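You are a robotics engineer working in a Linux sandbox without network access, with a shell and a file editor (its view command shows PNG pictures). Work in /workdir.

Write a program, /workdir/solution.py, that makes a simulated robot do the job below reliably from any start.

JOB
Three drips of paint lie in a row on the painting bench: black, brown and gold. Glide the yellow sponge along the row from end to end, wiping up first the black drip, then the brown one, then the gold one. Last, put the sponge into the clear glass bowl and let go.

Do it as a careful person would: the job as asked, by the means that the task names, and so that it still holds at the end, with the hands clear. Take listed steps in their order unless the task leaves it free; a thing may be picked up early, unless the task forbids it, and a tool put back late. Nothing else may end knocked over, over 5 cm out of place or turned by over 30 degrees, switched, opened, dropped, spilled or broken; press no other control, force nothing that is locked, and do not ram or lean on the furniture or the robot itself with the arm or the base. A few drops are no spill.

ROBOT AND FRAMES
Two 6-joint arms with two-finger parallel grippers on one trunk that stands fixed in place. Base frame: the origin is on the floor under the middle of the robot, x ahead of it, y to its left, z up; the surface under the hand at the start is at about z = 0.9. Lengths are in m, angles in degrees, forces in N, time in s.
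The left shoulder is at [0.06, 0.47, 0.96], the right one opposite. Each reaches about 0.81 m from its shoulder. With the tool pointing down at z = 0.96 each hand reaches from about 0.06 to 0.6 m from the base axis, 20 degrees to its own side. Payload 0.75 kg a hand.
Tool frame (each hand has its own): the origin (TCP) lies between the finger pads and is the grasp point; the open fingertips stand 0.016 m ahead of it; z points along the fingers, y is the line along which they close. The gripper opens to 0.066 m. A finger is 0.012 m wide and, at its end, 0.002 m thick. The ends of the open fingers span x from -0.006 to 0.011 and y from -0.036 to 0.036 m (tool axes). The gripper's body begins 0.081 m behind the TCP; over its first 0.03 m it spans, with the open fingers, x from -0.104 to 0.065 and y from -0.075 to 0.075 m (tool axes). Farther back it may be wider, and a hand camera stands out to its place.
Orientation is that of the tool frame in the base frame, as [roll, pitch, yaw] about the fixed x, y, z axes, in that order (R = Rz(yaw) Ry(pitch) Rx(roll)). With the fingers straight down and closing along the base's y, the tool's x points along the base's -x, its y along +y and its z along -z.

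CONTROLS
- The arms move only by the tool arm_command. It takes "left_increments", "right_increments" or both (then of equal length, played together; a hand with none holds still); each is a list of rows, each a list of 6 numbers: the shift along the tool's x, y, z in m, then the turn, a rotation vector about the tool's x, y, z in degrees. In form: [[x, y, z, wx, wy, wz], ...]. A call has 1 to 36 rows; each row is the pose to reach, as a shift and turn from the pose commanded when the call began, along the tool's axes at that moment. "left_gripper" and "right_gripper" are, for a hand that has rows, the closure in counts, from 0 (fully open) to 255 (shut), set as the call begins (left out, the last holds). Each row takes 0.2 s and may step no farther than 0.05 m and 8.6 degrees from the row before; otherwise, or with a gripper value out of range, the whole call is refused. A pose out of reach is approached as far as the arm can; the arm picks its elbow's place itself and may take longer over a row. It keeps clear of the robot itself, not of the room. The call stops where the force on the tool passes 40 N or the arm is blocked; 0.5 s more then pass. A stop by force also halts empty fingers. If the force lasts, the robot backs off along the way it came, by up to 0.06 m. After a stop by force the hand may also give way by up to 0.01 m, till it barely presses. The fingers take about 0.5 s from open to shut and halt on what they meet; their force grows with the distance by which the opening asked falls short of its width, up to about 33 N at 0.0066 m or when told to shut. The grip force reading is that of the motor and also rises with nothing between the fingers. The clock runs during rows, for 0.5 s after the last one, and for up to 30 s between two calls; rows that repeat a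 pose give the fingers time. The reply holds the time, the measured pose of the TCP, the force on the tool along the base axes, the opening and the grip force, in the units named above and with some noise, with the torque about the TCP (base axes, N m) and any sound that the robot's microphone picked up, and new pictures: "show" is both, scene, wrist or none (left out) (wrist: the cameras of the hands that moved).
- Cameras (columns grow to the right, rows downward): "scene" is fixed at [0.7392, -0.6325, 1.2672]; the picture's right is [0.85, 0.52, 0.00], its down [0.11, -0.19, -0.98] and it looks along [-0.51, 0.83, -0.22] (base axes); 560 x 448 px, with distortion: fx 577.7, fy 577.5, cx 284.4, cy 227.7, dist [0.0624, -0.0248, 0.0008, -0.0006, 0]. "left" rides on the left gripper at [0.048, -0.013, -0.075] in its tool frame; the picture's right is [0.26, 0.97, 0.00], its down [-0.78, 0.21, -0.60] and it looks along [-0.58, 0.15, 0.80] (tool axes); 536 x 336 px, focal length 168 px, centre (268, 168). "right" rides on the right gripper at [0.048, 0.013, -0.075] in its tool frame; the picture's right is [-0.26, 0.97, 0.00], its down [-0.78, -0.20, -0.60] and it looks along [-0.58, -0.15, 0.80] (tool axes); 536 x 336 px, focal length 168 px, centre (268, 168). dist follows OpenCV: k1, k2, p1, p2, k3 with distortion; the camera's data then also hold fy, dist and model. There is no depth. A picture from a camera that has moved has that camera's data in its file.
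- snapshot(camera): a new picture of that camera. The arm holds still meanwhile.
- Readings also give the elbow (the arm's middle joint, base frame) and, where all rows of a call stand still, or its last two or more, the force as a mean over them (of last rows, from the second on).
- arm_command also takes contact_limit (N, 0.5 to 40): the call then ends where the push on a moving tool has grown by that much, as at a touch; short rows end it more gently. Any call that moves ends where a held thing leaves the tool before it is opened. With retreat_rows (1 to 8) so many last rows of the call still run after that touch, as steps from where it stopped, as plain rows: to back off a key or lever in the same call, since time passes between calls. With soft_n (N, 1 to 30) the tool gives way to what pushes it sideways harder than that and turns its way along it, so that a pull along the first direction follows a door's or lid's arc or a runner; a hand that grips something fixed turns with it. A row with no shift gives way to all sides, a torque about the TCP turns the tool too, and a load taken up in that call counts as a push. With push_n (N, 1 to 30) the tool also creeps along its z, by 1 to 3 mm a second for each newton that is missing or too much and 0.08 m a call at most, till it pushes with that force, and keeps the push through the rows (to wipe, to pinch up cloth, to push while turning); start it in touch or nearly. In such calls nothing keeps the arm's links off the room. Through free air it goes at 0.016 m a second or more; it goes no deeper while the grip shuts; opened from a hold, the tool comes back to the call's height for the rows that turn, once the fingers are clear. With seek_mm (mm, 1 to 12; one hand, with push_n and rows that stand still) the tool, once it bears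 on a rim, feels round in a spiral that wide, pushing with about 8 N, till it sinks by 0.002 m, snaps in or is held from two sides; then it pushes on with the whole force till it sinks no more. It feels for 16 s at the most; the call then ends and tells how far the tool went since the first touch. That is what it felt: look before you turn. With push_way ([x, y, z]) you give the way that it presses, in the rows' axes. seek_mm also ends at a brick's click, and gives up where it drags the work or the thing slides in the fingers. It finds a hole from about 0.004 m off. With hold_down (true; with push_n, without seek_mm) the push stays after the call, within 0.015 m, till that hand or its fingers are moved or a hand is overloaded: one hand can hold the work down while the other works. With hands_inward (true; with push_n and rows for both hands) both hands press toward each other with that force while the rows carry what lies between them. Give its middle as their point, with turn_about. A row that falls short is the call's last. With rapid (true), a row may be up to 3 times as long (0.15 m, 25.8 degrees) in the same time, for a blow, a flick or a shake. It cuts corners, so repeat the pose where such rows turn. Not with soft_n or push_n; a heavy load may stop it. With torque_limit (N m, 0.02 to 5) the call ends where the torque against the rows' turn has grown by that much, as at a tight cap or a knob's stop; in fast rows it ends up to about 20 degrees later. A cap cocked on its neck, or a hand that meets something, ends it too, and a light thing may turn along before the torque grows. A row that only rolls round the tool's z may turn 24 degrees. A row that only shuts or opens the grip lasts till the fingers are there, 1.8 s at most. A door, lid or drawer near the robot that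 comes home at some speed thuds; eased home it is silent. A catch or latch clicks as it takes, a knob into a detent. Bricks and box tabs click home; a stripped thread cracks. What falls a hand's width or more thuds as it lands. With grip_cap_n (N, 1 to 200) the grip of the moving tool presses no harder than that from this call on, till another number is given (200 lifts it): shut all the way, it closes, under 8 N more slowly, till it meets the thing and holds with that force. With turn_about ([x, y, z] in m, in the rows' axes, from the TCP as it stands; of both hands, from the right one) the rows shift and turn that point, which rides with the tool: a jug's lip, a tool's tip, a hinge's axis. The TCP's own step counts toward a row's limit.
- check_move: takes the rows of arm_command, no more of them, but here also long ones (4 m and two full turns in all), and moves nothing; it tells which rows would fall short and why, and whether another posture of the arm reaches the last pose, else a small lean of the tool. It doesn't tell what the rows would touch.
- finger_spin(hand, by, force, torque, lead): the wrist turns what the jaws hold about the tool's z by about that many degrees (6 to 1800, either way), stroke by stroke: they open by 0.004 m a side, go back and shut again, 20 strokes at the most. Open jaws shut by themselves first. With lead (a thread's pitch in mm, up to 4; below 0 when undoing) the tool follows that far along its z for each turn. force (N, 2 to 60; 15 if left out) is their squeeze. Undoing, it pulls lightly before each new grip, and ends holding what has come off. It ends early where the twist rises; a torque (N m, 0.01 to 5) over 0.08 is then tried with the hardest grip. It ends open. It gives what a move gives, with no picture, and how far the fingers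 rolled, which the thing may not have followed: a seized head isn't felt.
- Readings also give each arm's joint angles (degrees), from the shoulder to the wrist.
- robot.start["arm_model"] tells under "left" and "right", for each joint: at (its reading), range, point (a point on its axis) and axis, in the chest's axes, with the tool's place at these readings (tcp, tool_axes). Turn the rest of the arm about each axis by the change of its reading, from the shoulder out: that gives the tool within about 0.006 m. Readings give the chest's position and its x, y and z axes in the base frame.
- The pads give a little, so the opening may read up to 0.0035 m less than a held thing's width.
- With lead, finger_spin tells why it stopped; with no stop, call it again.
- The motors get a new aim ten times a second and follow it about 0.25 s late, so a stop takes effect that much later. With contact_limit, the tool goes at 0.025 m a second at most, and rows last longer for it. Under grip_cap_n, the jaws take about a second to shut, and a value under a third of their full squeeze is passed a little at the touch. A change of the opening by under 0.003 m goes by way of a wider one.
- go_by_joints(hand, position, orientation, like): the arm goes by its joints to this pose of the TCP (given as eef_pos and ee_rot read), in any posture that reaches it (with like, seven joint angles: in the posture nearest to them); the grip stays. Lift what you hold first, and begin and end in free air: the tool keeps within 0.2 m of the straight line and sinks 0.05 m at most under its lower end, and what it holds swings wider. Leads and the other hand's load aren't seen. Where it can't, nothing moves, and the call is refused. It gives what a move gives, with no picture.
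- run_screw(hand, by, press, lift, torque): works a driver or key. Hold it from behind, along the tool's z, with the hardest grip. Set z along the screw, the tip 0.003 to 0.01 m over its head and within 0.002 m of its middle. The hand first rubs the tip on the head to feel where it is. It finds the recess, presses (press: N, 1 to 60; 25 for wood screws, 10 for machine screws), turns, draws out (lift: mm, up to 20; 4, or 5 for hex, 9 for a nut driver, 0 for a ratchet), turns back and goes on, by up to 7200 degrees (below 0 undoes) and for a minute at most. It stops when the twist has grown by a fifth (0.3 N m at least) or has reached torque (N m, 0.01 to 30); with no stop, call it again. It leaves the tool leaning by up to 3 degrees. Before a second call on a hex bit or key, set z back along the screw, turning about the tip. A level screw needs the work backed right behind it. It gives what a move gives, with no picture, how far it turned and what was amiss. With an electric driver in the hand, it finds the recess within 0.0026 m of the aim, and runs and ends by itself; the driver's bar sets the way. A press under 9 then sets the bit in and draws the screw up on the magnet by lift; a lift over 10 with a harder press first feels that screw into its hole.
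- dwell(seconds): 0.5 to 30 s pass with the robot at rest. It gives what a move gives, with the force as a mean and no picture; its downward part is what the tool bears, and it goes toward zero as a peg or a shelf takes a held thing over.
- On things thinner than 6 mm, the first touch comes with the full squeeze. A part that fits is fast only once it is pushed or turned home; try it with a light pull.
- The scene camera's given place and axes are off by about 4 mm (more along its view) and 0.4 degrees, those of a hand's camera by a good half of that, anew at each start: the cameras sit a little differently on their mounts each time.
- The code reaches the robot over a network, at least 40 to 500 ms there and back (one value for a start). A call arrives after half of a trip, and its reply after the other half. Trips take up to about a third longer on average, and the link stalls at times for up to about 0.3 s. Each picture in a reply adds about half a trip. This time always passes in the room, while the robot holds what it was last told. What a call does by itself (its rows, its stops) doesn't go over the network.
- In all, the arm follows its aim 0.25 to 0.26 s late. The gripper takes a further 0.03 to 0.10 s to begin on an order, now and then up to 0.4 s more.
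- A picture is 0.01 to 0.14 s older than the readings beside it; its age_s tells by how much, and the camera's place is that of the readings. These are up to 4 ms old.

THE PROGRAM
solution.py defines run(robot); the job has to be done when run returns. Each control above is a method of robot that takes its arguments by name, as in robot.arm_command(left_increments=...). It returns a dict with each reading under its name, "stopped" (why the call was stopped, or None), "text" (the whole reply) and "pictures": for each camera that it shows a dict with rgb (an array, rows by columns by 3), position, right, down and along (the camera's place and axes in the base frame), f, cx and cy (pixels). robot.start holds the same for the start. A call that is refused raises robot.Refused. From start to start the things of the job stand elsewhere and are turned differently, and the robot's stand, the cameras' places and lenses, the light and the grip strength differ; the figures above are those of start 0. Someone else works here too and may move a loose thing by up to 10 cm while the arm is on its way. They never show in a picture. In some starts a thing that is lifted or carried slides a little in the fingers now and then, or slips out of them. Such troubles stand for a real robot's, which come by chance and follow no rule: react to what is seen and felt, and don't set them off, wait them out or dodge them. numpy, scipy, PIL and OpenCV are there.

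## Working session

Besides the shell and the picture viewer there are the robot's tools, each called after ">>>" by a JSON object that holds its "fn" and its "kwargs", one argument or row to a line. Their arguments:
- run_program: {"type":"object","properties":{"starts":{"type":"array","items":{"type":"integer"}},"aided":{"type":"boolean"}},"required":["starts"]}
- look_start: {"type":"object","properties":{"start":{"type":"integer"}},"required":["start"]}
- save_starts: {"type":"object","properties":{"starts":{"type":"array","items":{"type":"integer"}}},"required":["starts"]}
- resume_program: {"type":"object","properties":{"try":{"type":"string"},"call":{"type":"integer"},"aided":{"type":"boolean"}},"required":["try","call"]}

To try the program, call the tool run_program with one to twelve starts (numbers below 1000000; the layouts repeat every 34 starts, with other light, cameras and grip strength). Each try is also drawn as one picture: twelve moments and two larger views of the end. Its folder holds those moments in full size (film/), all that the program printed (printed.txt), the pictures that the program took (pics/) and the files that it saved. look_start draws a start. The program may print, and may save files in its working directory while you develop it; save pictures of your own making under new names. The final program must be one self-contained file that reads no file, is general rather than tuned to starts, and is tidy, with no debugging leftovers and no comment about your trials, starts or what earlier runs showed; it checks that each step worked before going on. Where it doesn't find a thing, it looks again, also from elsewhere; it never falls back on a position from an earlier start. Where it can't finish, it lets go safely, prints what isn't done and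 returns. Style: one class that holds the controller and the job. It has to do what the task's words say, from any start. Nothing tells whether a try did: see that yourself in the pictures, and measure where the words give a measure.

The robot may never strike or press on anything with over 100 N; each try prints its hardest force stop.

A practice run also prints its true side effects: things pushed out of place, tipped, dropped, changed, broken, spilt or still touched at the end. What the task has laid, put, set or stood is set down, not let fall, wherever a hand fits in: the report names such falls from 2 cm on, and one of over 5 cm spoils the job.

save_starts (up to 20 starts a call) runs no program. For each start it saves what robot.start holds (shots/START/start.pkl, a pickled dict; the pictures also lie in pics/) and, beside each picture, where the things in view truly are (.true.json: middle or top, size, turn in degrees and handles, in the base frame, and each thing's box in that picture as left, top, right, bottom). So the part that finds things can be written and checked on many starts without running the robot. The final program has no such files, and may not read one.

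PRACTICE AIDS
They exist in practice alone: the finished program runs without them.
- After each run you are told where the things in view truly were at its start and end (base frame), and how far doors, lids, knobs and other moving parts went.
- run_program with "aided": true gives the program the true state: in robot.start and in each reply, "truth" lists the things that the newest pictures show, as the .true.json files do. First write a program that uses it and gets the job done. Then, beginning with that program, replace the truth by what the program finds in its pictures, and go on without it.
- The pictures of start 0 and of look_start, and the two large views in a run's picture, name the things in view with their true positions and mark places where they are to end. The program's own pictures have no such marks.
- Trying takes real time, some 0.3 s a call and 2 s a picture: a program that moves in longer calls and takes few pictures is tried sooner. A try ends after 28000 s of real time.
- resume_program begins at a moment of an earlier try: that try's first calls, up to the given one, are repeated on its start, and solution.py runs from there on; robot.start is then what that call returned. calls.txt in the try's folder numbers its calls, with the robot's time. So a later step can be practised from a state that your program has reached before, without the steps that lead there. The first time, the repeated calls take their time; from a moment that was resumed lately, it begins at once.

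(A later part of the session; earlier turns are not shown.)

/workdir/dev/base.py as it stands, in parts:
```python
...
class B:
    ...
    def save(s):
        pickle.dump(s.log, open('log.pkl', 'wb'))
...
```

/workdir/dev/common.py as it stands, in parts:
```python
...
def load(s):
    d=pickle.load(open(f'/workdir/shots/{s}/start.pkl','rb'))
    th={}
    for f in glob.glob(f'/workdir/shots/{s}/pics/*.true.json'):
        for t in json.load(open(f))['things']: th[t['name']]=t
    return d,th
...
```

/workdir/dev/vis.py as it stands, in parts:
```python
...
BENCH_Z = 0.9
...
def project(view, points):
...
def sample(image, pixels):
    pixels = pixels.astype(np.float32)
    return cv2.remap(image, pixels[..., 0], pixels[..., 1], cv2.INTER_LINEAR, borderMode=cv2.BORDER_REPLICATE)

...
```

View /workdir/out/a.png

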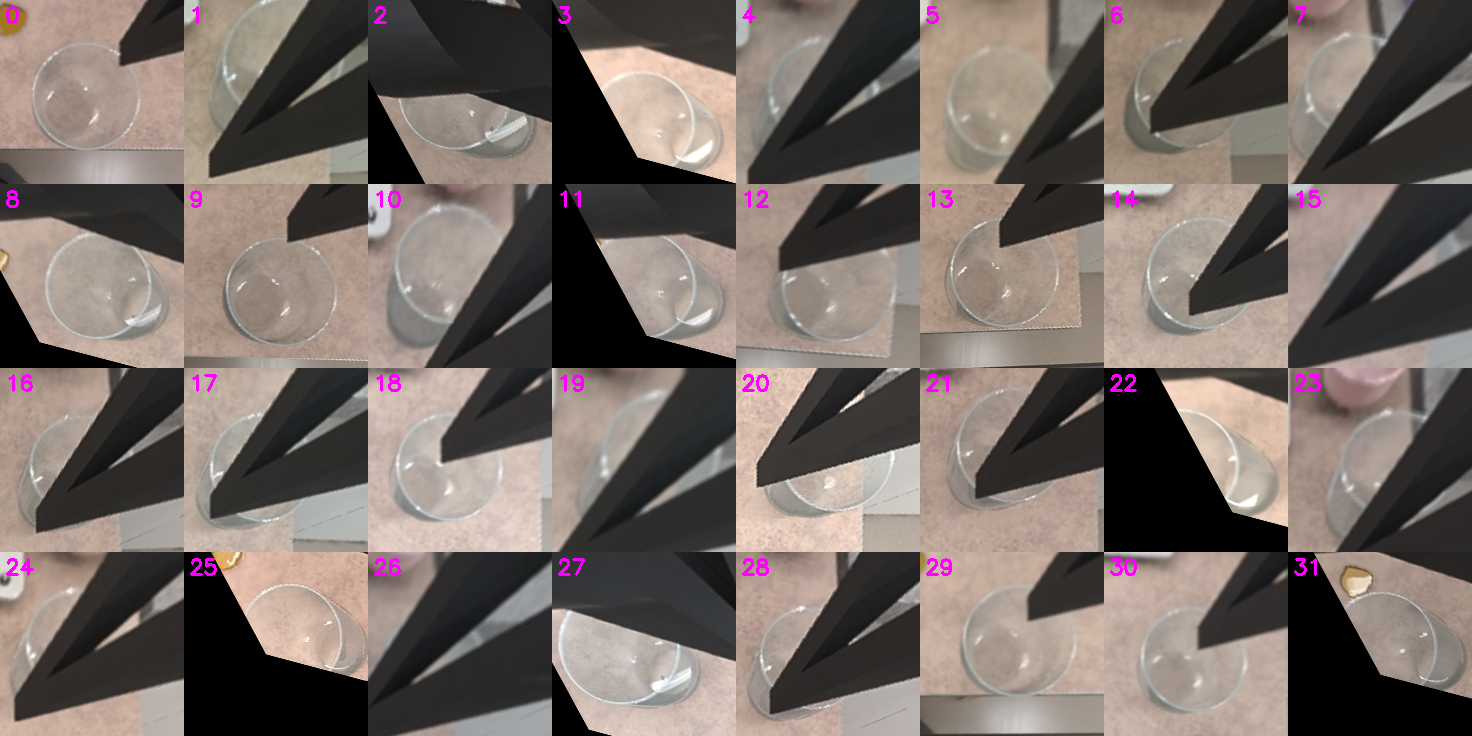

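```bash
cd /workdir/dev; cat > t6.py <<'E'
from common import pics, load, sheet, label
from vis import *
import time
RIM_R, RIM_Z = 0.0635, 0.979
def grid(z, step, x=(0.15, 0.8), y=(-0.65, 0.65)):
    X, Y = np.meshgrid(np.arange(*x, step), np.arange(*y, step), indexing='ij')
    return np.stack([X, Y, np.full_like(X, z)], -1)
def ridge_maps(view, sigma):
    blue = np.log(view['rgb'][..., 2].astype(np.float32) + 20)
    H = np.dstack([ndimage.gaussian_filter(blue, sigma, order=o) for o in ((0, 2), (1, 1), (2, 0))]) * sigma ** 2
    free = np.ones(blue.shape, np.uint8)
    if 'dist' not in view:
        free = (view['rgb'].max(2) > 75).astype(np.uint8)
    free = cv2.erode(free, np.ones((9, 9)), borderValue=0)
    return np.dstack([H, free]).astype(np.float32)
def ridge(h, t):
    tx, ty = np.moveaxis(t / (np.linalg.norm(t, axis=-1, keepdims=True) + 1e-9), -1, 0)
    across = h[..., 0] * ty * ty - 2 * h[..., 1] * tx * ty + h[..., 2] * tx * tx
    along = h[..., 0] + h[..., 2] - across
    return np.tanh((-across - 0.5 * abs(along)) / SC) * h[..., 3]
SC = 0.012
def find_bowl(view, sigma=1.2):
    maps = ridge_maps(view, sigma); step = 0.002
    G = grid(RIM_Z, step); uv = project(view, G).astype(np.float32); h = sample(maps, uv)
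    dx, dy = np.gradient(uv, axis=(0, 1))
    radii = [1.0] if 'dist' in view else [0.95, 1, 1.05]
    votes = np.zeros((len(radii),) + G.shape[:2], np.float32)
    for a in np.arange(24, dtype=np.float32) * np.float32(np.pi / 24):
        r = ridge(h, dy * np.cos(a) - dx * np.sin(a))
        for v, k in zip(votes, radii):
            s = np.rint(k * RIM_R / step * np.array([np.cos(a), np.sin(a)])).astype(int)
            v += np.roll(r, s, (0, 1)) + np.roll(r, -s, (0, 1))
    votes = votes.max(0)
    a = np.linspace(0, 2 * np.pi, 96, endpoint=False); ring = RIM_R * np.stack([np.cos(a), np.sin(a), 0 * a], 1)
    def score(c):
        uv = project(view, c[:, None] + ring); h = sample(maps, uv)
        return ridge(h, np.roll(uv, 1, 1) - np.roll(uv, -1, 1)).mean(1) / np.sqrt(np.maximum(h[..., 3].mean(1), 0.4))
    out = []
    cube = np.stack(np.meshgrid(*[np.arange(-2, 3)] * 3), -1).reshape(-1, 3)
    for k in range(6):
        i = np.unravel_index(votes.argmax(), votes.shape); c = G[i]
        votes[np.linalg.norm(G - c, axis=-1) < 0.02] = -99
        for s in (1, 0.4):
            cs = c + s * cube @ np.array([[0.001, 0, 0], [0, 0.001, 0], (c - view['position']) * (0.008 if 'dist' in view else 0.015)])
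            sc = score(cs); c = cs[sc.argmax()]
        out.append((sc.max(), c))
    return sorted(out, key=lambda t: -t[0])
if __name__ == '__main__':
  for cam in ('scene', 'right', 'left'):
    R = []; t = time.time()
    for s in range(80):
        d, th = load(s); c = np.array(th['glass test bowl']['centre'])
        o = find_bowl(d['pictures'][cam])
        good = [q for q in o if np.linalg.norm((q[1] - c)[:2]) < 0.05]; bad = [q for q in o if np.linalg.norm((q[1] - c)[:2]) >= 0.05]
        R.append((good[0][0] if good else 0, bad[0][0], np.linalg.norm((good[0][1] - c)[:2]) if good else 0))
        if (cam == 'scene' and R[-1][0] < R[-1][1] + 0.1) or R[-1][1] > .4: print(cam, s, np.round(R[-1], 3), np.round(bad[0][1], 2))
    R = np.array(R); print(cam, (time.time() - t) / 80, '\n', np.round(np.percentile(R, [0, 10, 25, 50, 75, 90, 100], axis=0).T, 3))
E
python3 t6.py
```

```text
scene 0 [0.985 0.503 0.005] [0.66 0.44 0.98]
scene 1 [0.997 0.604 0.001] [0.56 0.47 0.98]
scene 2 [0.984 0.472 0.016] [0.24 0.15 0.97]
scene 3 [0.95  0.589 0.005] [ 0.66 -0.31  0.98]
scene 4 [0.893 0.475 0.013] [0.49 0.05 0.98]
scene 5 [0.871 0.633 0.011] [0.28 0.25 0.97]
scene 6 [0.998 0.697 0.006] [ 0.61 -0.41  0.98]
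scene 7 [0.    0.611 0.   ] [0.66 0.46 0.99]
scene 8 [0.985 0.586 0.006] [0.26 0.22 0.98]
scene 9 [1.    0.582 0.006] [ 0.67 -0.11  0.97]
scene 10 [0.885 0.612 0.007] [ 0.3  -0.23  0.97]
scene 11 [0.902 0.631 0.008] [ 0.45 -0.65  0.97]
scene 12 [0.    0.562 0.   ] [0.72 0.35 0.98]
scene 13 [0.651 0.472 0.035] [ 0.58 -0.01  0.97]
scene 15 [0.969 0.557 0.005] [0.23 0.19 0.97]
scene 16 [0.901 0.431 0.006] [ 0.31 -0.26  0.97]
scene 17 [0.879 0.513 0.002] [ 0.27 -0.27  0.97]
scene 18 [0.794 0.769 0.008] [ 0.28 -0.48  0.98]
scene 19 [1.    0.566 0.015] [ 0.32 -0.24  0.97]
scene 20 [0.    0.672 0.   ] [0.62 0.03 0.99]
scene 21 [0.632 0.711 0.009] [0.75 0.04 0.98]
scene 22 [0.985 0.594 0.011] [0.27 0.22 0.97]
scene 23 [0.    0.521 0.   ] [0.21 0.17 0.98]
scene 24 [0.637 0.67  0.008] [ 0.62 -0.06  0.97]
scene 25 [0.724 0.589 0.004] [0.63 0.12 0.99]
scene 26 [0.996 0.594 0.026] [ 0.58 -0.64  0.97]
scene 27 [0.    0.521 0.   ] [0.22 0.17 0.99]
scene 28 [0.924 0.553 0.004] [0.62 0.56 0.97]
scene 30 [0.921 0.525 0.018] [0.26 0.2  0.97]
scene 31 [0.979 0.455 0.003] [0.4  0.29 0.98]
scene 32 [0.866 0.574 0.015] [ 0.47 -0.56  0.97]
scene 33 [0.908 0.564 0.006] [ 0.26 -0.28  0.97]
scene 34 [0.804 0.427 0.005] [ 0.63 -0.09  0.97]
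scene 35 [0.679 0.435 0.018] [ 0.63 -0.02  0.98]
scene 36 [0.725 0.716 0.021] [ 0.43 -0.41  0.97]
scene 37 [0.925 0.505 0.007] [ 0.37 -0.34  0.99]
scene 38 [0.91  0.477 0.012] [0.46 0.14 0.97]
scene 39 [0.933 0.654 0.003] [ 0.64 -0.56  0.98]
scene 40 [0.    0.541 0.   ] [ 0.63 -0.03  0.99]
scene 41 [0.868 0.705 0.008] [ 0.46 -0.55  0.97]
scene 42 [0.903 0.635 0.008] [ 0.78 -0.19  0.97]
scene 43 [1.    0.445 0.01 ] [0.31 0.53 0.98]
scene 44 [0.842 0.41  0.014] [ 0.48 -0.1   0.97]
scene 45 [0.983 0.568 0.009] [0.23 0.18 0.98]
scene 46 [0.97  0.437 0.007] [0.28 0.19 0.97]
scene 47 [0.937 0.45  0.001] [0.39 0.23 0.97]
scene 48 [0.979 0.504 0.011] [0.59 0.5  0.97]
scene 49 [0.963 0.434 0.011] [0.31 0.11 0.98]
scene 50 [0.928 0.483 0.02 ] [0.38 0.14 0.97]
scene 51 [0.886 0.482 0.007] [0.51 0.15 0.97]
scene 52 [0.851 0.477 0.024] [ 0.61 -0.08  0.97]
scene 53 [0.962 0.454 0.008] [ 0.23 -0.22  0.99]
scene 54 [0.998 0.575 0.026] [ 0.46 -0.52  0.99]
scene 56 [0.99  0.546 0.009] [0.24 0.19 0.97]
scene 57 [0.    0.617 0.   ] [ 0.69 -0.19  0.98]
scene 58 [0.933 0.78  0.011] [0.71 0.36 0.97]
scene 59 [0.989 0.547 0.007] [0.24 0.2  0.98]
scene 60 [0.    0.507 0.   ] [0.72 0.22 0.99]
scene 61 [0.9   0.496 0.005] [0.25 0.21 0.99]
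scene 62 [0.884 0.467 0.01 ] [0.48 0.28 0.98]
scene 63 [0.972 0.532 0.024] [ 0.47 -0.45  0.97]
scene 65 [0.852 0.648 0.013] [ 0.39 -0.31  0.97]
scene 66 [0.95  0.664 0.011] [ 0.51 -0.64  0.97]
scene 67 [0.    0.526 0.   ] [0.58 0.47 0.98]
scene 69 [0.877 0.563 0.006] [ 0.27 -0.29  0.99]
scene 70 [0.912 0.545 0.004] [0.75 0.36 0.98]
scene 71 [0.982 0.586 0.013] [0.24 0.22 0.97]
scene 72 [0.865 0.574 0.006] [ 0.31 -0.27  0.98]
scene 73 [0.884 0.46  0.003] [0.66 0.18 0.99]
scene 74 [0.979 0.548 0.01 ] [ 0.38 -0.67  0.97]
scene 75 [0.    0.764 0.   ] [0.74 0.38 0.97]
scene 76 [0.975 0.558 0.007] [ 0.37 -0.43  0.97]
scene 78 [0.924 0.559 0.014] [ 0.29 -0.27  0.98]
scene 79 [0.972 0.516 0.003] [0.24 0.22 0.98]
scene 0.3266408830881119 
 [[0.    0.    0.849 0.91  0.976 0.996 1.   ]
 [0.304 0.431 0.474 0.546 0.594 0.67  0.78 ]
 [0.    0.    0.004 0.007 0.011 0.018 0.035]]
right 0 [0.952 0.604 0.008] [ 0.56 -0.14  0.99]
right 1 [0.557 0.738 0.031] [ 0.7  -0.35  0.97]
right 2 [0.642 0.551 0.006] [ 0.64 -0.3   0.98]
right 3 [0.722 0.655 0.038] [ 0.8  -0.4   0.97]
right 4 [0.   0.62 0.  ] [ 0.61 -0.15  0.99]
right 5 [0.837 0.62  0.01 ] [ 0.64 -0.07  0.99]
right 6 [0.748 0.498 0.013] [ 0.57 -0.2   0.99]
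right 7 [0.617 0.669 0.029] [ 0.59 -0.12  0.99]
right 8 [0.907 0.5   0.009] [ 0.74 -0.42  0.97]
right 9 [0.941 0.577 0.02 ] [ 0.55 -0.22  0.98]
right 10 [0.802 0.565 0.018] [ 0.65 -0.33  0.99]
right 11 [0.603 0.45  0.012] [ 0.7  -0.44  0.99]
right 12 [0.761 0.561 0.015] [ 0.62 -0.4   0.97]
right 13 [0.898 0.48  0.012] [ 0.58 -0.09  0.99]
right 14 [0.832 0.461 0.005] [ 0.59 -0.12  0.99]
right 15 [0.   0.61 0.  ] [ 0.7  -0.44  0.97]
right 16 [0.554 0.596 0.004] [ 0.59 -0.1   0.98]
right 17 [0.648 0.629 0.019] [ 0.64 -0.29  0.97]
right 18 [0.875 0.568 0.013] [ 0.57 -0.24  0.99]
right 19 [0.    0.507 0.   ] [ 0.7  -0.38  0.97]
right 20 [0.628 0.523 0.01 ] [ 0.58 -0.17  0.99]
right 21 [0.702 0.495 0.012] [ 0.77 -0.31  0.97]
right 22 [0.584 0.53  0.023] [ 0.7  -0.44  0.99]
right 23 [0.632 0.662 0.026] [ 0.59 -0.13  0.99]
right 24 [0.    0.644 0.   ] [ 0.6  -0.37  0.97]
right 26 [0.    0.668 0.   ] [ 0.59 -0.17  0.97]
right 27 [0.    0.488 0.   ] [ 0.72 -0.43  0.99]
right 28 [0.    0.596 0.   ] [ 0.59 -0.1   0.98]
right 29 [0.911 0.512 0.004] [ 0.62 -0.35  0.97]
right 30 [0.886 0.651 0.015] [ 0.55 -0.12  0.98]
right 31 [0.697 0.569 0.008] [ 0.59 -0.31  0.99]
right 32 [0.839 0.56  0.015] [ 0.57 -0.22  0.98]
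right 33 [0.558 0.62  0.015] [ 0.55 -0.17  0.99]
right 34 [0.954 0.605 0.005] [ 0.56 -0.14  0.99]
right 35 [0.    0.626 0.   ] [ 0.69 -0.36  0.97]
right 36 [0.661 0.608 0.009] [ 0.64 -0.3   0.98]
right 37 [0.728 0.623 0.036] [ 0.79 -0.4   0.98]
right 38 [0.    0.582 0.   ] [ 0.61 -0.14  0.99]
right 39 [0.    0.445 0.   ] [ 0.62 -0.43  0.98]
right 40 [0.757 0.569 0.012] [ 0.57 -0.2   0.99]
right 41 [0.668 0.657 0.028] [ 0.6  -0.12  0.99]
right 42 [0.871 0.467 0.013] [ 0.74 -0.42  0.97]
right 43 [0.825 0.651 0.016] [ 0.54 -0.21  0.98]
right 44 [0.741 0.534 0.013] [ 0.64 -0.33  0.98]
right 45 [0.742 0.465 0.012] [ 0.7  -0.44  0.99]
right 46 [0.75  0.72  0.014] [ 0.57 -0.37  0.99]
right 47 [0.796 0.444 0.005] [ 0.74 -0.51  0.98]
right 48 [0.804 0.604 0.007] [ 0.6  -0.32  0.97]
right 49 [0.557 0.498 0.007] [ 0.7  -0.44  0.97]
right 50 [0.631 0.604 0.008] [ 0.59 -0.1   0.98]
right 51 [0.67  0.609 0.021] [ 0.64 -0.29  0.97]
right 52 [0.887 0.522 0.013] [ 0.58 -0.25  0.99]
right 53 [0.    0.492 0.   ] [ 0.69 -0.37  0.97]
right 54 [0.651 0.635 0.013] [0.75 0.03 0.98]
right 55 [0.699 0.54  0.014] [ 0.76 -0.3   0.98]
right 56 [0.626 0.475 0.011] [ 0.7  -0.44  0.99]
right 57 [0.    0.664 0.   ] [ 0.59 -0.13  0.99]
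right 58 [0.823 0.462 0.015] [ 0.59 -0.19  0.99]
right 60 [0.    0.637 0.   ] [ 0.59 -0.18  0.97]
right 62 [0.597 0.62  0.015] [ 0.59 -0.1   0.99]
right 63 [0.892 0.48  0.005] [ 0.58 -0.16  0.99]
right 64 [0.    0.644 0.   ] [ 0.6  -0.31  0.98]
right 65 [0.681 0.649 0.008] [ 0.59 -0.3   0.98]
right 66 [0.    0.637 0.   ] [ 0.55 -0.22  0.99]
right 67 [0.    0.636 0.   ] [ 0.55 -0.16  0.99]
right 68 [0.961 0.565 0.012] [ 0.56 -0.15  0.99]
right 69 [0.    0.697 0.   ] [ 0.7  -0.36  0.97]
right 70 [0.938 0.591 0.009] [ 0.61 -0.1   0.99]
right 71 [0.739 0.587 0.034] [ 0.82 -0.42  0.97]
right 72 [0.709 0.573 0.013] [ 0.61 -0.15  0.99]
right 73 [0.76  0.578 0.013] [ 0.65 -0.06  0.99]
right 74 [0.737 0.553 0.01 ] [ 0.57 -0.2   0.99]
right 75 [0.666 0.665 0.027] [ 0.59 -0.12  0.99]
right 76 [0.924 0.4   0.008] [ 0.54 -0.61  0.97]
right 77 [0.922 0.533 0.019] [ 0.6  -0.39  0.98]
right 78 [0.755 0.477 0.012] [ 0.64 -0.15  0.99]
right 79 [0.763 0.513 0.009] [ 0.75 -0.41  0.97]
right 0.3346477746963501 
 [[0.    0.    0.557 0.701 0.809 0.908 0.961]
 [0.339 0.462 0.5   0.575 0.627 0.657 0.738]
 [0.    0.    0.005 0.011 0.015 0.023 0.038]]
left 0 [0.    0.545 0.   ] [0.65 0.47 0.97]
left 1 [0.    0.529 0.   ] [0.64 0.25 0.98]
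left 2 [0.    0.625 0.   ] [0.73 0.51 0.97]
left 3 [0.    0.562 0.   ] [0.76 0.56 0.97]
left 4 [0.    0.616 0.   ] [0.69 0.47 0.97]
left 5 [0.    0.472 0.   ] [0.51 0.31 0.97]
left 6 [0.    0.653 0.   ] [0.67 0.46 0.97]
left 7 [0.    0.706 0.   ] [0.74 0.52 0.97]
left 9 [0.   0.56 0.  ] [0.54 0.61 0.99]
left 10 [0.    0.545 0.   ] [0.67 0.56 0.98]
left 11 [0.    0.436 0.   ] [0.63 0.28 0.97]
left 12 [0.    0.436 0.   ] [0.66 0.32 0.98]
left 14 [0.718 0.659 0.023] [0.78 0.13 0.97]
left 15 [0.    0.579 0.   ] [0.72 0.53 0.97]
left 16 [0.    0.484 0.   ] [0.7  0.25 0.98]
left 17 [0.    0.476 0.   ] [ 0.68 -0.03  0.97]
left 18 [0.   0.58 0.  ] [0.62 0.39 0.97]
left 19 [0.   0.52 0.  ] [0.7  0.18 0.97]
left 20 [0.    0.544 0.   ] [0.62 0.54 0.99]
left 21 [0.    0.445 0.   ] [0.65 0.17 0.98]
left 22 [0.655 0.401 0.021] [0.77 0.12 0.97]
left 23 [0.    0.566 0.   ] [0.73 0.53 0.97]
left 24 [0.    0.604 0.   ] [0.67 0.46 0.97]
left 25 [0.  0.5 0. ] [0.44 0.3  0.97]
left 26 [0.    0.565 0.   ] [0.65 0.46 0.97]
left 27 [0.    0.418 0.   ] [0.64 0.28 0.99]
left 28 [0.    0.429 0.   ] [0.56 0.15 0.99]
left 29 [0.676 0.497 0.005] [0.61 0.6  0.97]
left 30 [0.    0.489 0.   ] [0.41 0.33 0.97]
left 31 [0.598 0.411 0.016] [0.64 0.21 0.99]
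left 32 [0.    0.515 0.   ] [0.59 0.47 0.99]
left 33 [0.    0.417 0.   ] [0.52 0.11 0.98]
left 34 [0.735 0.572 0.001] [0.73 0.51 0.97]
left 35 [0.    0.559 0.   ] [0.63 0.23 0.99]
left 36 [0.    0.731 0.   ] [0.75 0.52 0.97]
left 37 [0.    0.616 0.   ] [0.75 0.56 0.97]
left 38 [0.    0.623 0.   ] [0.69 0.47 0.97]
left 39 [0.   0.58 0.  ] [0.5  0.31 0.97]
left 40 [0.    0.603 0.   ] [0.64 0.42 0.99]
left 41 [0.    0.686 0.   ] [0.73 0.53 0.97]
left 42 [0.    0.423 0.   ] [0.78 0.18 0.97]
left 43 [0.    0.607 0.   ] [0.63 0.44 0.99]
left 44 [0.    0.468 0.   ] [0.56 0.13 0.99]
left 45 [0.    0.444 0.   ] [0.72 0.41 0.99]
left 46 [0.  0.5 0. ] [0.42 0.27 0.98]
left 47 [0.688 0.414 0.019] [0.53 0.17 0.98]
left 48 [0.704 0.41  0.022] [0.63 0.26 0.99]
left 49 [0.    0.733 0.   ] [0.74 0.53 0.97]
left 50 [0.    0.501 0.   ] [0.55 0.15 0.98]
left 51 [0.    0.507 0.   ] [ 0.68 -0.03  0.97]
left 52 [0.    0.637 0.   ] [0.64 0.39 0.97]
left 53 [0.    0.614 0.   ] [0.65 0.43 0.97]
left 54 [0.    0.442 0.   ] [0.53 0.11 0.98]
left 55 [0.    0.683 0.   ] [0.62 0.43 0.97]
left 56 [0.644 0.458 0.028] [0.76 0.42 0.97]
left 57 [0.    0.478 0.   ] [0.71 0.23 0.99]
left 58 [0.    0.565 0.   ] [0.64 0.43 0.99]
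left 59 [0.    0.421 0.   ] [0.63 0.31 0.97]
left 60 [0.    0.556 0.   ] [0.65 0.46 0.97]
left 61 [0.    0.433 0.   ] [0.71 0.44 0.99]
left 62 [0.    0.528 0.   ] [0.71 0.24 0.99]
left 63 [0.72  0.406 0.008] [0.51 0.08 0.99]
left 64 [0.    0.487 0.   ] [0.69 0.38 0.98]
left 65 [0.    0.603 0.   ] [0.65 0.5  0.97]
left 66 [0.    0.629 0.   ] [0.68 0.42 0.97]
left 67 [0.    0.553 0.   ] [0.67 0.47 0.97]
left 68 [0.724 0.526 0.002] [0.66 0.2  0.99]
left 69 [0.    0.533 0.   ] [0.62 0.24 0.99]
left 70 [0.    0.652 0.   ] [0.72 0.51 0.98]
left 71 [0.    0.573 0.   ] [0.65 0.53 0.97]
left 72 [0.    0.622 0.   ] [0.68 0.46 0.97]
left 73 [0.    0.641 0.   ] [0.78 0.65 0.97]
left 74 [0.    0.639 0.   ] [0.67 0.45 0.97]
left 75 [0.    0.748 0.   ] [0.74 0.53 0.97]
left 77 [0.    0.621 0.   ] [0.75 0.46 0.97]
left 78 [0.    0.443 0.   ] [0.7  0.21 0.99]
left 79 [0.    0.463 0.   ] [0.63 0.28 0.97]
left 0.34469363689422605 
 [[0.    0.    0.    0.    0.    0.645 0.735]
 [0.382 0.417 0.455 0.538 0.609 0.652 0.748]
 [0.    0.    0.    0.    0.    0.002 0.028]]
```

```bash
cd /workdir/dev; python3 - <<'E'
s=open('t6.py').read()
s=s.replace("radii = [1.0] if 'dist' in view else [0.95, 1, 1.05]","radii = [0.97, 1.0, 1.03] if 'dist' in view else [0.92, 0.96, 1, 1.04, 1.08]")
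s=s.replace("r = ridge(h, dy * np.cos(a) - dx * np.sin(a))","r = cv2.dilate(ridge(h, dy * np.cos(a) - dx * np.sin(a)), np.ones((2, 2)))")
s=s[:s.index("if __name__")]
s+='''
def bench_colour(view):
    px = sample(view['rgb'], project(view, grid(BENCH_Z, 0.01, (0.3, 0.6), (-0.4, 0.4)))).reshape(-1, 3).astype(float)
    return np.median(px[px.max(1) > 80], 0)
def cue(view, c):
    g = grid(0.915, 0.008, (-.028, .03), (-.028, .03)) + [c[0], c[1], 0]
    px = sample(view['rgb'], project(view, g)).reshape(-1, 3).astype(float)
    l = np.log((np.median(px, 0) + 1) / bench_colour(view))
    return l[1], l[0] - l[1], l[2] - l[1]
if __name__ == '__main__':
  import pickle
  R = []
  for cam in ('scene', 'right'):
    for s in range(80):
        d, th = load(s); c = np.array(th['glass test bowl']['centre']); v = d['pictures'][cam]
        first = True
        for sc, q in find_bowl(v):
            e = np.linalg.norm((q - c)[:2]); 
            if e < 0.05 and not first: continue
            if e < 0.05: first = False
            R.append((cam == 'scene', s, sc, e, *cue(v, q), *q))
  np.save('bowl.npy', R)
'''
open('t6.py','w').write(s)
E
python3 t6.py; cat > t7.py <<'E'
import numpy as np
np.set_printoptions(precision=3,suppress=True,linewidth=150)
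R=np.load('bowl.npy')
for sc in (1,0):
    A=R[R[:,0]==sc]; g=A[A[:,3]<.05]; b=A[A[:,3]>=.05]
    if not sc: g=g[g[:,2]>.75]
    print(len(g)); print(np.percentile(g[:,2:7],[0,5,50,95,100],axis=0).T)
    ok=(b[:,4]>-.6)&(b[:,4]<.15)&(b[:,5]<-.02)&(b[:,5]>-.18)&(abs(b[:,6]-.03)<.07)&(b[:,7]<.66)
    b=b[ok]; print(b[np.argsort(-b[:,2])][:5])
E
python3 t7.py
```

```text
79
[[ 0.488  0.636  0.924  0.999  1.   ]
 [ 0.001  0.003  0.008  0.022  0.035]
 [-0.268 -0.231 -0.162 -0.055 -0.048]
 [-0.11  -0.093 -0.072 -0.055 -0.051]
 [-0.002  0.003  0.014  0.027  0.032]]
[[ 1.    18.     0.769  0.155 -0.083 -0.12   0.04   0.281 -0.482  0.975]
 [ 1.    18.     0.721  0.154 -0.076 -0.123  0.033  0.282 -0.481  0.97 ]
 [ 1.    36.     0.716  0.221 -0.07  -0.125  0.038  0.432 -0.414  0.967]
 [ 1.    41.     0.705  0.209 -0.122 -0.116  0.043  0.456 -0.549  0.967]
 [ 1.    24.     0.672  0.335 -0.277 -0.103  0.066  0.619 -0.064  0.97 ]]
29
[[ 0.75   0.756  0.87   0.953  0.961]
 [ 0.004  0.005  0.012  0.019  0.02 ]
 [-0.371 -0.256 -0.138 -0.036 -0.011]
 [-0.084 -0.061 -0.038 -0.02  -0.02 ]
 [-0.021 -0.008  0.006  0.023  0.029]]
[[ 0.     7.     0.669  0.25   0.114 -0.138  0.052  0.593 -0.118  0.988]
 [ 0.    75.     0.664  0.244  0.048 -0.154  0.042  0.59  -0.124  0.988]
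 [ 0.    23.     0.662  0.199  0.146 -0.154  0.044  0.588 -0.134  0.987]
 [ 0.     5.     0.62   0.241  0.04  -0.142  0.036  0.645 -0.066  0.99 ]
 [ 0.    70.     0.586  0.202  0.117 -0.123  0.044  0.608 -0.099  0.99 ]]
```

```bash
cd /workdir/dev; cat > t8.py <<'E'
from t6 import *
np.set_printoptions(precision=2,suppress=True,linewidth=150)
S={k:[] for k in ('black','brown','gold','foam','green','bench','benchlo','benchhi')}
for s in range(80):
    d,th=load(s); v=d['pictures']['scene']; bc=bench_colour(v)
    G=grid(0.9,0.002); im=sample(v['rgb'],project(v,G)); L=np.log((im+8.)/(bc+8)); T=np.dstack([L[...,1],L[...,0]-L[...,1],L[...,2]-L[...,1]])
    S['bench'].append(bc)
    zone=(G[...,0]>.41)&(G[...,0]<.59)&(abs(G[...,1])<.25)&(np.linalg.norm(G-th['sponge']['centre'],axis=-1)>.08)
    def bl(m):
        n,l,st,c=cv2.connectedComponentsWithStats((m&zone).astype(np.uint8)); return [(c[i][0],np.median(T[l==i],0),c[i][1]) for i in range(1,n) if 280<st[i,4]<520]
    k=sorted(bl(T[...,0]<-.5),key=lambda t:t[0]); g=sorted(bl(T[...,2]<-.4),key=lambda t:t[0])
    if len(k)==2:
        S['brown'].append(k[0][1]); S['black'].append(k[1][1]); j,i=int(k[0][0]),int(k[0][2]); q=T[i-30:i-15,j-40:j+40].reshape(-1,3); S['benchlo'].append(np.percentile(q,2,axis=0)); S['benchhi'].append(np.percentile(q,98,axis=0))
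    if g: S['gold'].append(g[0][1])
    c=np.array(th['sponge']['centre']); u=v['position']-c; u[2]=0; u/=np.linalg.norm(u)
    for nm,p in (('foam',c+u*.04-[0,0,.004]),('green',c+[0,0,.016])):
        x,y=project(v,p).astype(int); px=v['rgb'][y-8:y+9,x-12:x+13].reshape(-1,3); L=np.log((px+8.)/(bc+8)); t=np.stack([L[:,1],L[:,0]-L[:,1],L[:,2]-L[:,1]],1)
        t=t[(t[:,2]<-.25)&(t[:,1]>-.2)] if nm=='foam' else t[t[:,1]<-.25]
        if len(t): S[nm].append(np.median(t,0))
for k,v in S.items(): print(k,len(v),*np.percentile(v,[0,10,50,90,100],axis=0).T)
E
python3 t8.py
```

```text
black 61 [-1.39 -1.35 -1.23 -1.07 -0.91] [-0.11 -0.1  -0.08 -0.07  0.11] [-0.04 -0.03 -0.    0.02  0.03]
brown 61 [-1.39 -1.34 -1.25 -1.09 -0.93] [0.01 0.07 0.11 0.15 0.17] [-0.07 -0.04 -0.02 -0.    0.03]
gold 75 [-0.37 -0.33 -0.29 -0.26 -0.16] [0.1  0.14 0.15 0.16 0.16] [-1.07 -1.02 -0.92 -0.71 -0.51]
foam 80 [-0.55 -0.45 -0.33 -0.24 -0.16] [0.01 0.02 0.04 0.06 0.08] [-0.61 -0.6  -0.57 -0.54 -0.52]
green 80 [-0.67 -0.59 -0.55 -0.48 -0.45] [-0.57 -0.56 -0.53 -0.51 -0.49] [-0.27 -0.26 -0.24 -0.22 -0.2 ]
bench 80 [146.  158.9 181.  201.  236. ] [130.  139.8 157.  177.1 213. ] [115.  127.8 145.5 164.1 196. ]
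benchlo 61 [-0.18 -0.05 -0.01  0.01  0.03] [-0.09 -0.01 -0.01 -0.    0.  ] [-0.02 -0.02 -0.01 -0.01 -0.01]
benchhi 61 [0.05 0.07 0.09 0.11 0.12] [0.   0.01 0.01 0.02 0.02] [0.   0.01 0.01 0.02 0.04]
```

```bash
cd /workdir/dev; cat > core_a.py <<'E'
"""Wipe a row of three paint drips with the sponge, then put the sponge into the glass bowl.

The scene camera gives the layout. The sponge is about as wide as the jaws open and the arms
are soft, so gripping and placing are steered by the hand cameras, relative to the fingers.
Where one arm cannot do the next step, the sponge is handed over by way of the bench.
"""
from itertools import permutations, product
from types import SimpleNamespace as Record

import cv2
import numpy as np
from scipy import ndimage
from scipy.optimize import least_squares
from scipy.spatial.transform import Rotation

UP = np.array([0.0, 0.0, 1.0])
SIDE = {"left": 1, "right": -1}

# The things of the job (m).
BENCH_Z = 0.9
SPONGE_FLAT = (0.095, 0.065, 0.032)
SPONGE_ON_EDGE = (0.095, 0.032, 0.065)
SCOURER = 0.006                     # thickness of the sponge's green layer
RIM_RADIUS = 0.0635
RIM_Z = BENCH_Z + 0.079

# The robot (m). Tool-frame figures are the left hand's; the right one is its mirror image.
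UPPER_ARM, FOREARM, HAND = 0.306, 0.300, 0.200
WRIST_REACH = 0.595
SAG = 0.035                         # how far a rising hand may stay below its aim
FINGERTIP = np.array([0.008, 0.0, 0.018])
FINGER_EDGES = np.array([
    [[0.0172, -0.034, -0.0087], [0.0079, -0.034, 0.0181], [-0.0035, -0.034, 0.0185], [-0.0057, -0.034, 0.0041]],
    [[-0.0081, 0.034, -0.0079], [-0.0026, 0.034, 0.0178], [0.0080, 0.034, 0.0173], [0.0153, 0.034, -0.0070]]])
GRIP_DEPTH = 0.021                  # of the fingertips under the sponge's top
SQUEEZE = 0.54                      # share of its width to which the sponge is pinched
LEANS = (0, 10, 20, 30, 35, 40, 45, 50)
WIPE_N = 5


# ---------------------------------------------------------------- geometry

def unit(vectors):
    return vectors / (np.linalg.norm(vectors, axis=-1, keepdims=True) + 1e-12)


def apart(a, b):
    """Distance along the bench."""
    return np.linalg.norm((a - b)[..., :2], axis=-1)


def wrap(degrees):
    return (degrees + 180) % 360 - 180


def bearing(vector):
    return np.degrees(np.arctan2(vector[1], vector[0]))


def turn(axis, degrees):
    return Rotation.from_euler(axis, degrees, degrees=True).as_matrix()


def tool_axes(heading, lean):
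    """Fingers down, then leant by `lean` degrees so that they point toward `heading`."""
    return turn("z", heading) @ turn("y", 180 - lean)


def grid(z, step, x=(0.15, 0.8), y=(-0.65, 0.65)):
    xs, ys = np.meshgrid(np.arange(*x, step), np.arange(*y, step), indexing="ij")
    return np.stack([xs, ys, np.full_like(xs, z)], -1)


def circle(radius, count):
    angles = np.linspace(0, 2 * np.pi, count, endpoint=False)
    return radius * np.stack([np.cos(angles), np.sin(angles), np.zeros(count)], 1)


def sponge_shape(size, depth):
    """Points whose convex hull is the upper `depth` of the rounded sponge, about its middle."""
    corner, bevel = 0.008, 0.0017
    around = circle(1, 20) @ turn("z", 9)
    middles = np.sign(around) * (np.array(size) / 2 - corner)
    levels = ((0, bevel), (0.3 * bevel, 0.3 * bevel), (bevel, 0), (depth, 0))
    return np.vstack([middles + (corner - inset) * around + (size[2] / 2 - down) * UP
                      for down, inset in levels])


def hand_shape():
    """Points on the outside of the hand (fingers, rail, camera, motor), in the tool frame."""
    slices = ((0.018, -0.01, 0.011, 0.036), (-0.02, -0.015, 0.018, 0.055), (-0.05, -0.025, 0.025, 0.068),
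              (-0.075, -0.04, 0.035, 0.075), (-0.11, -0.04, 0.035, 0.075), (-0.065, 0.03, 0.065, 0.03),
              (-0.11, -0.104, 0.065, 0.03), (-0.16, -0.04, 0.04, 0.04), (-0.21, -0.04, 0.04, 0.04))
    return np.array([(x, y, z) for z, low, high, half in slices
                     for x in np.linspace(low, high, 3) for y in np.linspace(-half, half, 5)])


# ---------------------------------------------------------------- cameras

def project(view, points):
    offset = points - view["position"]
    depth = np.maximum(offset @ view["along"], 1e-3)
    x, y = offset @ view["right"] / depth, offset @ view["down"] / depth
    if "dist" in view:
        k1, k2, p1, p2, k3 = view["dist"]
        x, y = np.clip(x, -0.9, 0.9), np.clip(y, -0.9, 0.9)
        r2 = x * x + y * y
        gain = 1 + r2 * (k1 + r2 * (k2 + r2 * k3))
        x, y = (x * gain + 2 * p1 * x * y + p2 * (r2 + 2 * x * x),
                y * gain + p1 * (r2 + 2 * y * y) + 2 * p2 * x * y)
    return np.stack([view["f"] * x + view["cx"], view.get("fy", view["f"]) * y + view["cy"]], -1) - 0.5


def on_plane(view, pixels, z):
    """Where the rays through the pixels meet the level plane at height z."""
    lens = np.array([[view["f"], 0, view["cx"]], [0, view.get("fy", view["f"]), view["cy"]], [0, 0, 1]])
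    xy = cv2.undistortPoints(pixels.reshape(-1, 1, 2) + 0.5, lens, np.array(view.get("dist", np.zeros(5))))[:, 0]
    rays = xy[:, :1] * view["right"] + xy[:, 1:] * view["down"] + view["along"]
    return view["position"] + rays * (z - view["position"][2]) / np.minimum(rays[:, 2:], -1e-3)


def sample(image, pixels):
    """The image at a table of pixel places; 0 outside it."""
    pixels = pixels.astype(np.float32)
    return cv2.remap(image.astype(np.float32), pixels[..., 0], pixels[..., 1], cv2.INTER_LINEAR)


def carried(mount, position, axes):
    """A hand camera's view in the base frame, for this pose of its tool."""
    return dict(mount, position=position + axes @ mount["position"],
                **{name: axes @ mount[name] for name in ("right", "down", "along")})


def calibrate_mount(picture, side):
    """A hand camera in its tool frame, shifted till the open fingers lie where they are seen."""
    mount = dict(position=np.array([0.0477, -0.0126 * side, -0.075]),
                 right=np.array([0.2561 * side, 0.9667, 0.0]),
                 down=np.array([-0.7758, 0.2055 * side, -0.5965]),
                 along=np.array([-0.5766, 0.1528 * side, 0.8026]),
                 f=picture["f"], cx=picture["cx"], cy=picture["cy"], on_hand=True)
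    shares = np.linspace(0.2, 0.8, 8)[:, None]
    spans = [span for edge in FINGER_EDGES * [1, side, 1] for span in zip(edge, edge[1:])]
    points = np.vstack([a + shares * (b - a) for a, b in spans])
    normals = unit(np.repeat([project(mount, b) - project(mount, a) for a, b in spans], len(shares), 0))
    normals = normals[:, ::-1] * [side, -side]

    def misfit(shift, found, sharp):
        return np.r_[((project(mount, points - shift) - found) * normals).sum(1)[sharp], shift / 0.004]

    shift = np.zeros(3)
    for reach in (12, 5, 3):
        steps = np.arange(-reach, reach + 0.01, 0.25)
        expected = project(mount, points - shift)
        profiles = sample(picture["rgb"].mean(2), expected[:, None] + normals[:, None] * steps[:, None])
        rise = ndimage.gaussian_filter1d(profiles, 3, axis=1, order=1, mode="nearest")
        found = expected + normals * steps[rise.argmax(1)][:, None]
        shift = least_squares(misfit, shift, loss="cauchy", f_scale=reach / 6, x_scale=0.001,
                              args=(found, rise.max(1) > 2)).x
    return dict(mount, position=mount["position"] + shift)


# ---------------------------------------------------------------- finding things

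def colour_masks(rgb):
    """Which pixels are green, which yellow, and which as dark as the robot."""
    r, g, b = cv2.split(cv2.GaussianBlur(rgb.astype(np.float32), (0, 0), 0.7))
    green = (g > 1.15 * r + 3) & (g > 1.08 * b + 2)
    yellow = (g > 1.45 * b + 4) & (r < 1.45 * g) & ~green
    return green, yellow, (r < 0.45 * np.percentile(r, 75)) & ~green & ~yellow


def tint(view, points):
    """How much lighter, redder and bluer than the bench a table of points looks (log ratios)."""
    plain = view["rgb"] * ~np.any(colour_masks(view["rgb"]), 0)[..., None]
    bench = sample(plain, project(view, grid(BENCH_Z, 0.01, (0.28, 0.58), (-0.45, 0.45))))
    bench = bench[bench.min(-1) > 50]
    reference = np.median(bench, 0) if len(bench) else view["rgb"].mean((0, 1))
    r, g, b = np.moveaxis(np.log((sample(view["rgb"], project(view, points)) + 8) / (reference + 8)), -1, 0)
    return g, r - g, b - g


def bare_bench(light, red, blue):
    return (light > -0.4) & (light < 0.3) & (abs(red) < 0.055) & (abs(blue) < 0.1)


def blobs(mask, least):
    """The connected parts of a mask, largest first."""
    _, labels, stats, _ = cv2.connectedComponentsWithStats(mask.astype(np.uint8))
    areas = stats[1:, cv2.CC_STAT_AREA]
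    return [labels == 1 + k for k in np.argsort(-areas) if areas[k] >= least]


def outline(rgb, mask, hidden):
    """Sub-pixel points on a blob's edge, without those where something may hide it."""
    contour = max(cv2.findContours(mask.astype(np.uint8), cv2.RETR_EXTERNAL, cv2.CHAIN_APPROX_NONE)[0], key=len)
    points = ndimage.gaussian_filter1d(contour[:, 0].astype(float), 1.5, axis=0, mode="wrap")
    normals = unit(np.roll(points, -1, 0) - np.roll(points, 1, 0))[:, ::-1] * [-1, 1]
    steps = np.arange(-2.0, 4.01, 0.5)
    places = points[:, None] + normals[:, None] * steps[:, None]
    profiles = sample(rgb, places)
    outer = profiles[:, -2:].mean(1, keepdims=True)
    change = profiles[:, :2].mean(1, keepdims=True) - outer
    inside = np.clip(((profiles - outer) * change).sum(2) / ((change ** 2).sum(2) + 1e-6), 0, 1)
    points = points + normals * (steps[0] - 0.25 + 0.5 * inside.sum(1))[:, None]
    return points[sample(~hidden, places[:, -2:]).min(1) > 0.9]


def hull_distance(corners, points):
    """How far the points lie outside the convex hull of the corners."""
    hull = corners[cv2.convexHull(corners.astype(np.float32), returnPoints=False)[:, 0]]
    normals = unit(np.roll(hull, -1, 0) - hull)[:, ::-1] * [1, -1]
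    return (points @ normals.T - (hull * normals).sum(1)).max(1)


def fit_sponge(view, mask, hidden, size, depth):
    """The pose in which the sponge's upper `depth` has this blob's outline, or None."""
    spots = on_plane(view, np.argwhere(mask)[::3, ::-1], BENCH_Z + size[2] - depth / 2)
    middle = np.r_[np.median(spots[:, :2], 0), BENCH_Z + size[2] / 2]
    edge = outline(view["rgb"], mask, hidden)
    if (len(edge) < 30 or not 0.015 < np.median(apart(spots, middle)) < 0.08
            or not 0.1 < middle[0] < 0.75 or abs(middle[1]) > 0.6):
        return None
    edge = edge[::1 + len(edge) // 200]
    shape = sponge_shape(size, depth)
    height_slack, tilt_slack = (0.03, 0.2) if "on_hand" in view else (0.002, 0.005)

    def pose(values):
        return values[:3], Rotation.from_rotvec([*values[3:5], 0]).as_matrix() @ turn("z", values[5])

    def corners(values):
        centre, axes = pose(values)
        return project(view, centre + shape @ axes.T)

    def misfit(values, stiffness):
        level = np.r_[(values[2] - middle[2]) / height_slack, values[3:5] / tilt_slack]
        return np.r_[hull_distance(corners(values), edge), stiffness * level]

    def solve(values, stiffness, rounds):
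        return least_squares(misfit, values, loss="soft_l1", f_scale=0.3 * stiffness ** 0.5, max_nfev=rounds,
                             x_scale=[0.001, 0.001, 0.001, 0.02, 0.02, 1], args=(stiffness,))

    yaw = bearing(np.linalg.eigh(np.cov(spots[:, :2].T))[1][:, 1])
    rough = min((solve(np.r_[middle, 0, 0, yaw + more], 30, 12) for more in (0, 60, 120)), key=lambda fit: fit.cost)
    fit = solve(rough.x, 1, 40)
    drawn = np.zeros(mask.shape, np.uint8)
    cv2.fillConvexPoly(drawn, cv2.convexHull(np.rint(corners(fit.x)).astype(np.int32)), 1)
    filled = mask[(drawn > 0) & ~hidden].sum() / max(((drawn > 0) & ~hidden).sum(), 1)
    centre, axes = pose(fit.x)
    error = np.abs(fit.fun).mean() / (0.4 + 0.004 * np.sqrt(mask.sum()))
    if error > 1 or filled < 0.8 or axes[2, 2] < 0.7 or not -0.035 < centre[2] - middle[2] < 0.09:
        return None
    return Record(centre=centre, axes=axes, size=size, error=error)


def find_sponge(view):
    """The sponge's middle, axes (length, width, up) and size as it lies, or None."""
    green, yellow, dark = colour_masks(view["rgb"])
    fits = [fit_sponge(view, blob, dark, SPONGE_FLAT, SCOURER) for blob in blobs(green, 120)[:4]]
    if not any(fits):
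        whole = ndimage.binary_closing(green | yellow, np.ones((3, 3)))
        fits = [fit_sponge(view, blob, dark, size, size[2] - 0.001)
                for blob in blobs(whole, 200)[:4] for size in (SPONGE_FLAT, SPONGE_ON_EDGE)]
    return min(filter(None, fits), key=lambda fit: fit.error, default=None)


def find_drips(view):
    """Dark or golden patches of a drip's size that have bare bench all round."""
    step = 0.002
    places = grid(BENCH_Z, step)
    light, red, blue = tint(view, places)
    marked = ndimage.binary_opening(ndimage.binary_closing(~bare_bench(light, red, blue), iterations=2), iterations=2)
    drips = []
    for blob in blobs(marked, 0.0008 / step ** 2):
        narrow, wide = 4 * np.sqrt(np.linalg.eigvalsh(np.cov(places[blob][:, :2].T)))
        golden = np.percentile(blue[blob], 30) < -0.25
        if narrow > 0.03 and wide < 0.075 and (golden or np.percentile(light[blob], 30) < -0.5):
            drips.append(Record(centre=places[blob].mean(0), golden=golden, red=np.median(red[blob])))
    return drips


def find_row(drips):
    """The middles of the black, the brown and the gold drip, or None."""
    rows = []
    for black, brown, gold in permutations(drips, 3):
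        crooked = apart(brown.centre, (black.centre + gold.centre) / 2)
        if (gold.golden and not black.golden and not brown.golden and brown.red > black.red - 0.05
                and crooked < 0.025 and 0.1 < apart(black.centre, gold.centre) < 0.3):
            rows.append((crooked, np.array([black.centre, brown.centre, gold.centre])))
    return min(rows, key=lambda row: row[0])[1] if rows else None


def ridge_map(view):
    """Per pixel the curvature (xx, xy, yy) of the blue channel, and whether the view is free."""
    blue = np.log(view["rgb"][..., 2].astype(np.float32) + 20)
    curvature = [ndimage.gaussian_filter(blue, 1.2, order=order) for order in ((0, 2), (1, 1), (2, 0))]
    free = ~np.any(colour_masks(view["rgb"]), 0) if "on_hand" in view else np.ones(blue.shape, bool)
    return np.dstack(curvature + [ndimage.binary_erosion(free, iterations=4)]).astype(np.float32)


def ridge(samples, tangents):
    """From -1 to 1: how clearly a thin bright line runs along the tangents."""
    x, y = np.moveaxis(unit(tangents), -1, 0)
    xx, xy, yy, free = np.moveaxis(samples, -1, 0)
    across = xx * y * y - 2 * xy * x * y + yy * x * x
    return free * np.tanh(-120 * (across + 0.5 * abs(xx + yy - across)))


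def find_rims(view, x=(0.15, 0.8), y=(-0.65, 0.4)):
    """Thin bright rings of the size and height of the bowl's rim, clearest first."""
    step, ridges = 0.002, ridge_map(view)
    scales = np.linspace(0.88, 1.12, 9) if "on_hand" in view else (0.97, 1, 1.03)
    places = grid(RIM_Z, step, x, y)
    pixels = project(view, places).astype(np.float32)
    samples, (along_x, along_y) = sample(ridges, pixels), np.gradient(pixels, axis=(0, 1))
    votes = np.zeros((len(scales), *places.shape[:2]), np.float32)
    for out in circle(1, 48)[:24, :2].astype(np.float32):
        lines = cv2.dilate(ridge(samples, along_y * out[0] - along_x * out[1]), np.ones((2, 2)))
        for layer, scale in zip(votes, scales):
            shift = np.rint(scale * RIM_RADIUS / step * out).astype(int)
            layer += np.roll(lines, shift, (0, 1)) + np.roll(lines, -shift, (0, 1))
    nudges = np.array(list(product(range(-2, 3), repeat=3)))
    rims = []
    for _ in range(8):
        layer, row, column = np.unravel_index(votes.argmax(), votes.shape)
        votes[:, apart(places, places[row, column]) < 0.015] = -np.inf
        sight = (places[row, column] - view["position"]) / scales[layer]
        centre = view["position"] + sight
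        for size in (1, 0.4):
            centres = centre + size * nudges @ np.array([[0.001, 0, 0], [0, 0.001, 0], 0.008 * sight])
            ring = project(view, centres[:, None] + circle(RIM_RADIUS, 96))
            on_ring = sample(ridges, ring)
            support = ridge(on_ring, np.roll(ring, 1, 1) - np.roll(ring, -1, 1)).mean(1)
            best = support.argmax()
            centre, seen = centres[best], on_ring[best, :, 3].mean()
        rims.append(Record(centre=centre, support=support[best], clarity=support[best] / max(seen, 0.01)))
    return sorted(rims, key=lambda rim: -rim.support)


def find_bowl(view):
    """The middle of the bowl's rim: a ring over a patch where the bench shows through, greyed."""
    for rim in find_rims(view):
        if rim.support < 0.5 or rim.clarity < (0.75 if "on_hand" in view else 0.6):
            continue
        centre = on_plane(view, project(view, rim.centre), RIM_Z)[0]
        foot = grid(BENCH_Z + 0.015, 0.008, (-0.028, 0.03), (-0.028, 0.03)) + centre * [1, 1, 0]
        light, red, blue = (np.median(part) for part in tint(view, foot))
        around = bare_bench(*tint(view, foot.mean((0, 1)) + circle(0.09, 24)[None])).mean()
        if -0.45 < light < 0.05 and -0.115 < red < -0.012 and -0.03 < blue < 0.04 and around > 0.2:
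            return centre
    return None
E
cat > t9.py <<'E'
from common import load
from core_a import *
import time
np.set_printoptions(precision=3,suppress=True,linewidth=150)
E={k:[] for k in 'sb'}; miss={k:[] for k in ('sponge','row','bowl','hrow','hsp','hbowl')}; T=np.zeros(3)
for s in range(80):
    d,th=load(s); v=d['pictures']['scene']; t0=time.time()
    f=find_sponge(v); t1=time.time(); dr=find_drips(v); r=find_row(dr); t2=time.time(); b=find_bowl(v); T+=[t1-t0,t2-t1,time.time()-t2]
    ts=np.array(th['sponge']['centre']); tb=np.array(th['glass test bowl']['centre'])
    if f is None: miss['sponge'].append(s)
    else: E['s'].append((apart(f.centre,ts),f.error,f.size[2]))
    if r is None: miss['row'].append((s,len(dr)))
    elif abs(r[0,0]-r[2,0])>.008 or abs(r[0,1]-r[2,1]-.184)>.012: print('row',s,r[:,:2].ravel())
    if b is None: miss['bowl'].append(s)
    else:
        E['b'].append((apart(b,tb),))
        if apart(b,tb)>.04: print('bowl',s,b,tb)
    for h in SIDE:
        v=dict(carried(calibrate_mount(d['pictures'][h],SIDE[h]),np.array(d[h+'_eef_pos']),Rotation.from_euler('xyz',d[h+'_ee_rot'],degrees=True).as_matrix()),rgb=d['pictures'][h]['rgb'])
        f=find_sponge(v); b=find_bowl(v); r2=find_row(find_drips(v))
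        if f:
            miss['hsp'].append(s)
            if apart(f.centre,ts)>.04: print('hand sponge',s,h,f.centre,ts,f.size,f.error)
        if b is not None:
            miss['hbowl'].append(s)
            if apart(b,tb)>.04: print('hand bowl',s,h,b,tb)
        if r2 is not None: miss['hrow'].append(s)
for k,v in miss.items(): print(k,v if k[0]!='h' else len(v))
for k in E: print(np.percentile(E[k],[50,90,100],axis=0).T)
print(T/80)
E
python3 t9.py
```

```text
hand sponge 7 right [0.489 0.334 0.906] [0.526 0.282 0.916] (0.095, 0.065, 0.032) 0.5618127146076608
hand sponge 23 right [0.435 0.3   0.93 ] [0.469 0.351 0.916] (0.095, 0.032, 0.065) 0.5549300295281699
hand sponge 25 right [ 0.364 -0.403  0.942] [0.483 0.3   0.916] (0.095, 0.032, 0.065) 0.6954272619700294
hand sponge 39 right [ 0.501 -0.361  0.911] [0.589 0.321 0.916] (0.095, 0.065, 0.032) 0.5951107408965217
hand sponge 41 right [0.48  0.316 0.925] [0.526 0.282 0.916] (0.095, 0.065, 0.032) 0.7402019062020436
hand sponge 73 left [0.661 0.295 0.925] [0.589 0.321 0.916] (0.095, 0.065, 0.032) 0.31193182606688075
sponge []
row [(1, 2), (14, 2), (25, 2), (29, 0), (37, 2), (58, 2), (63, 2), (67, 2), (78, 2)]
bowl [20, 40, 57]
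hrow 0
hsp 116
hbowl 43
[[0.006 0.014 0.03 ]
 [0.28  0.597 0.83 ]
 [0.032 0.032 0.032]]
[[0.01  0.02  0.035]]
[0.204 0.058 0.333]
```

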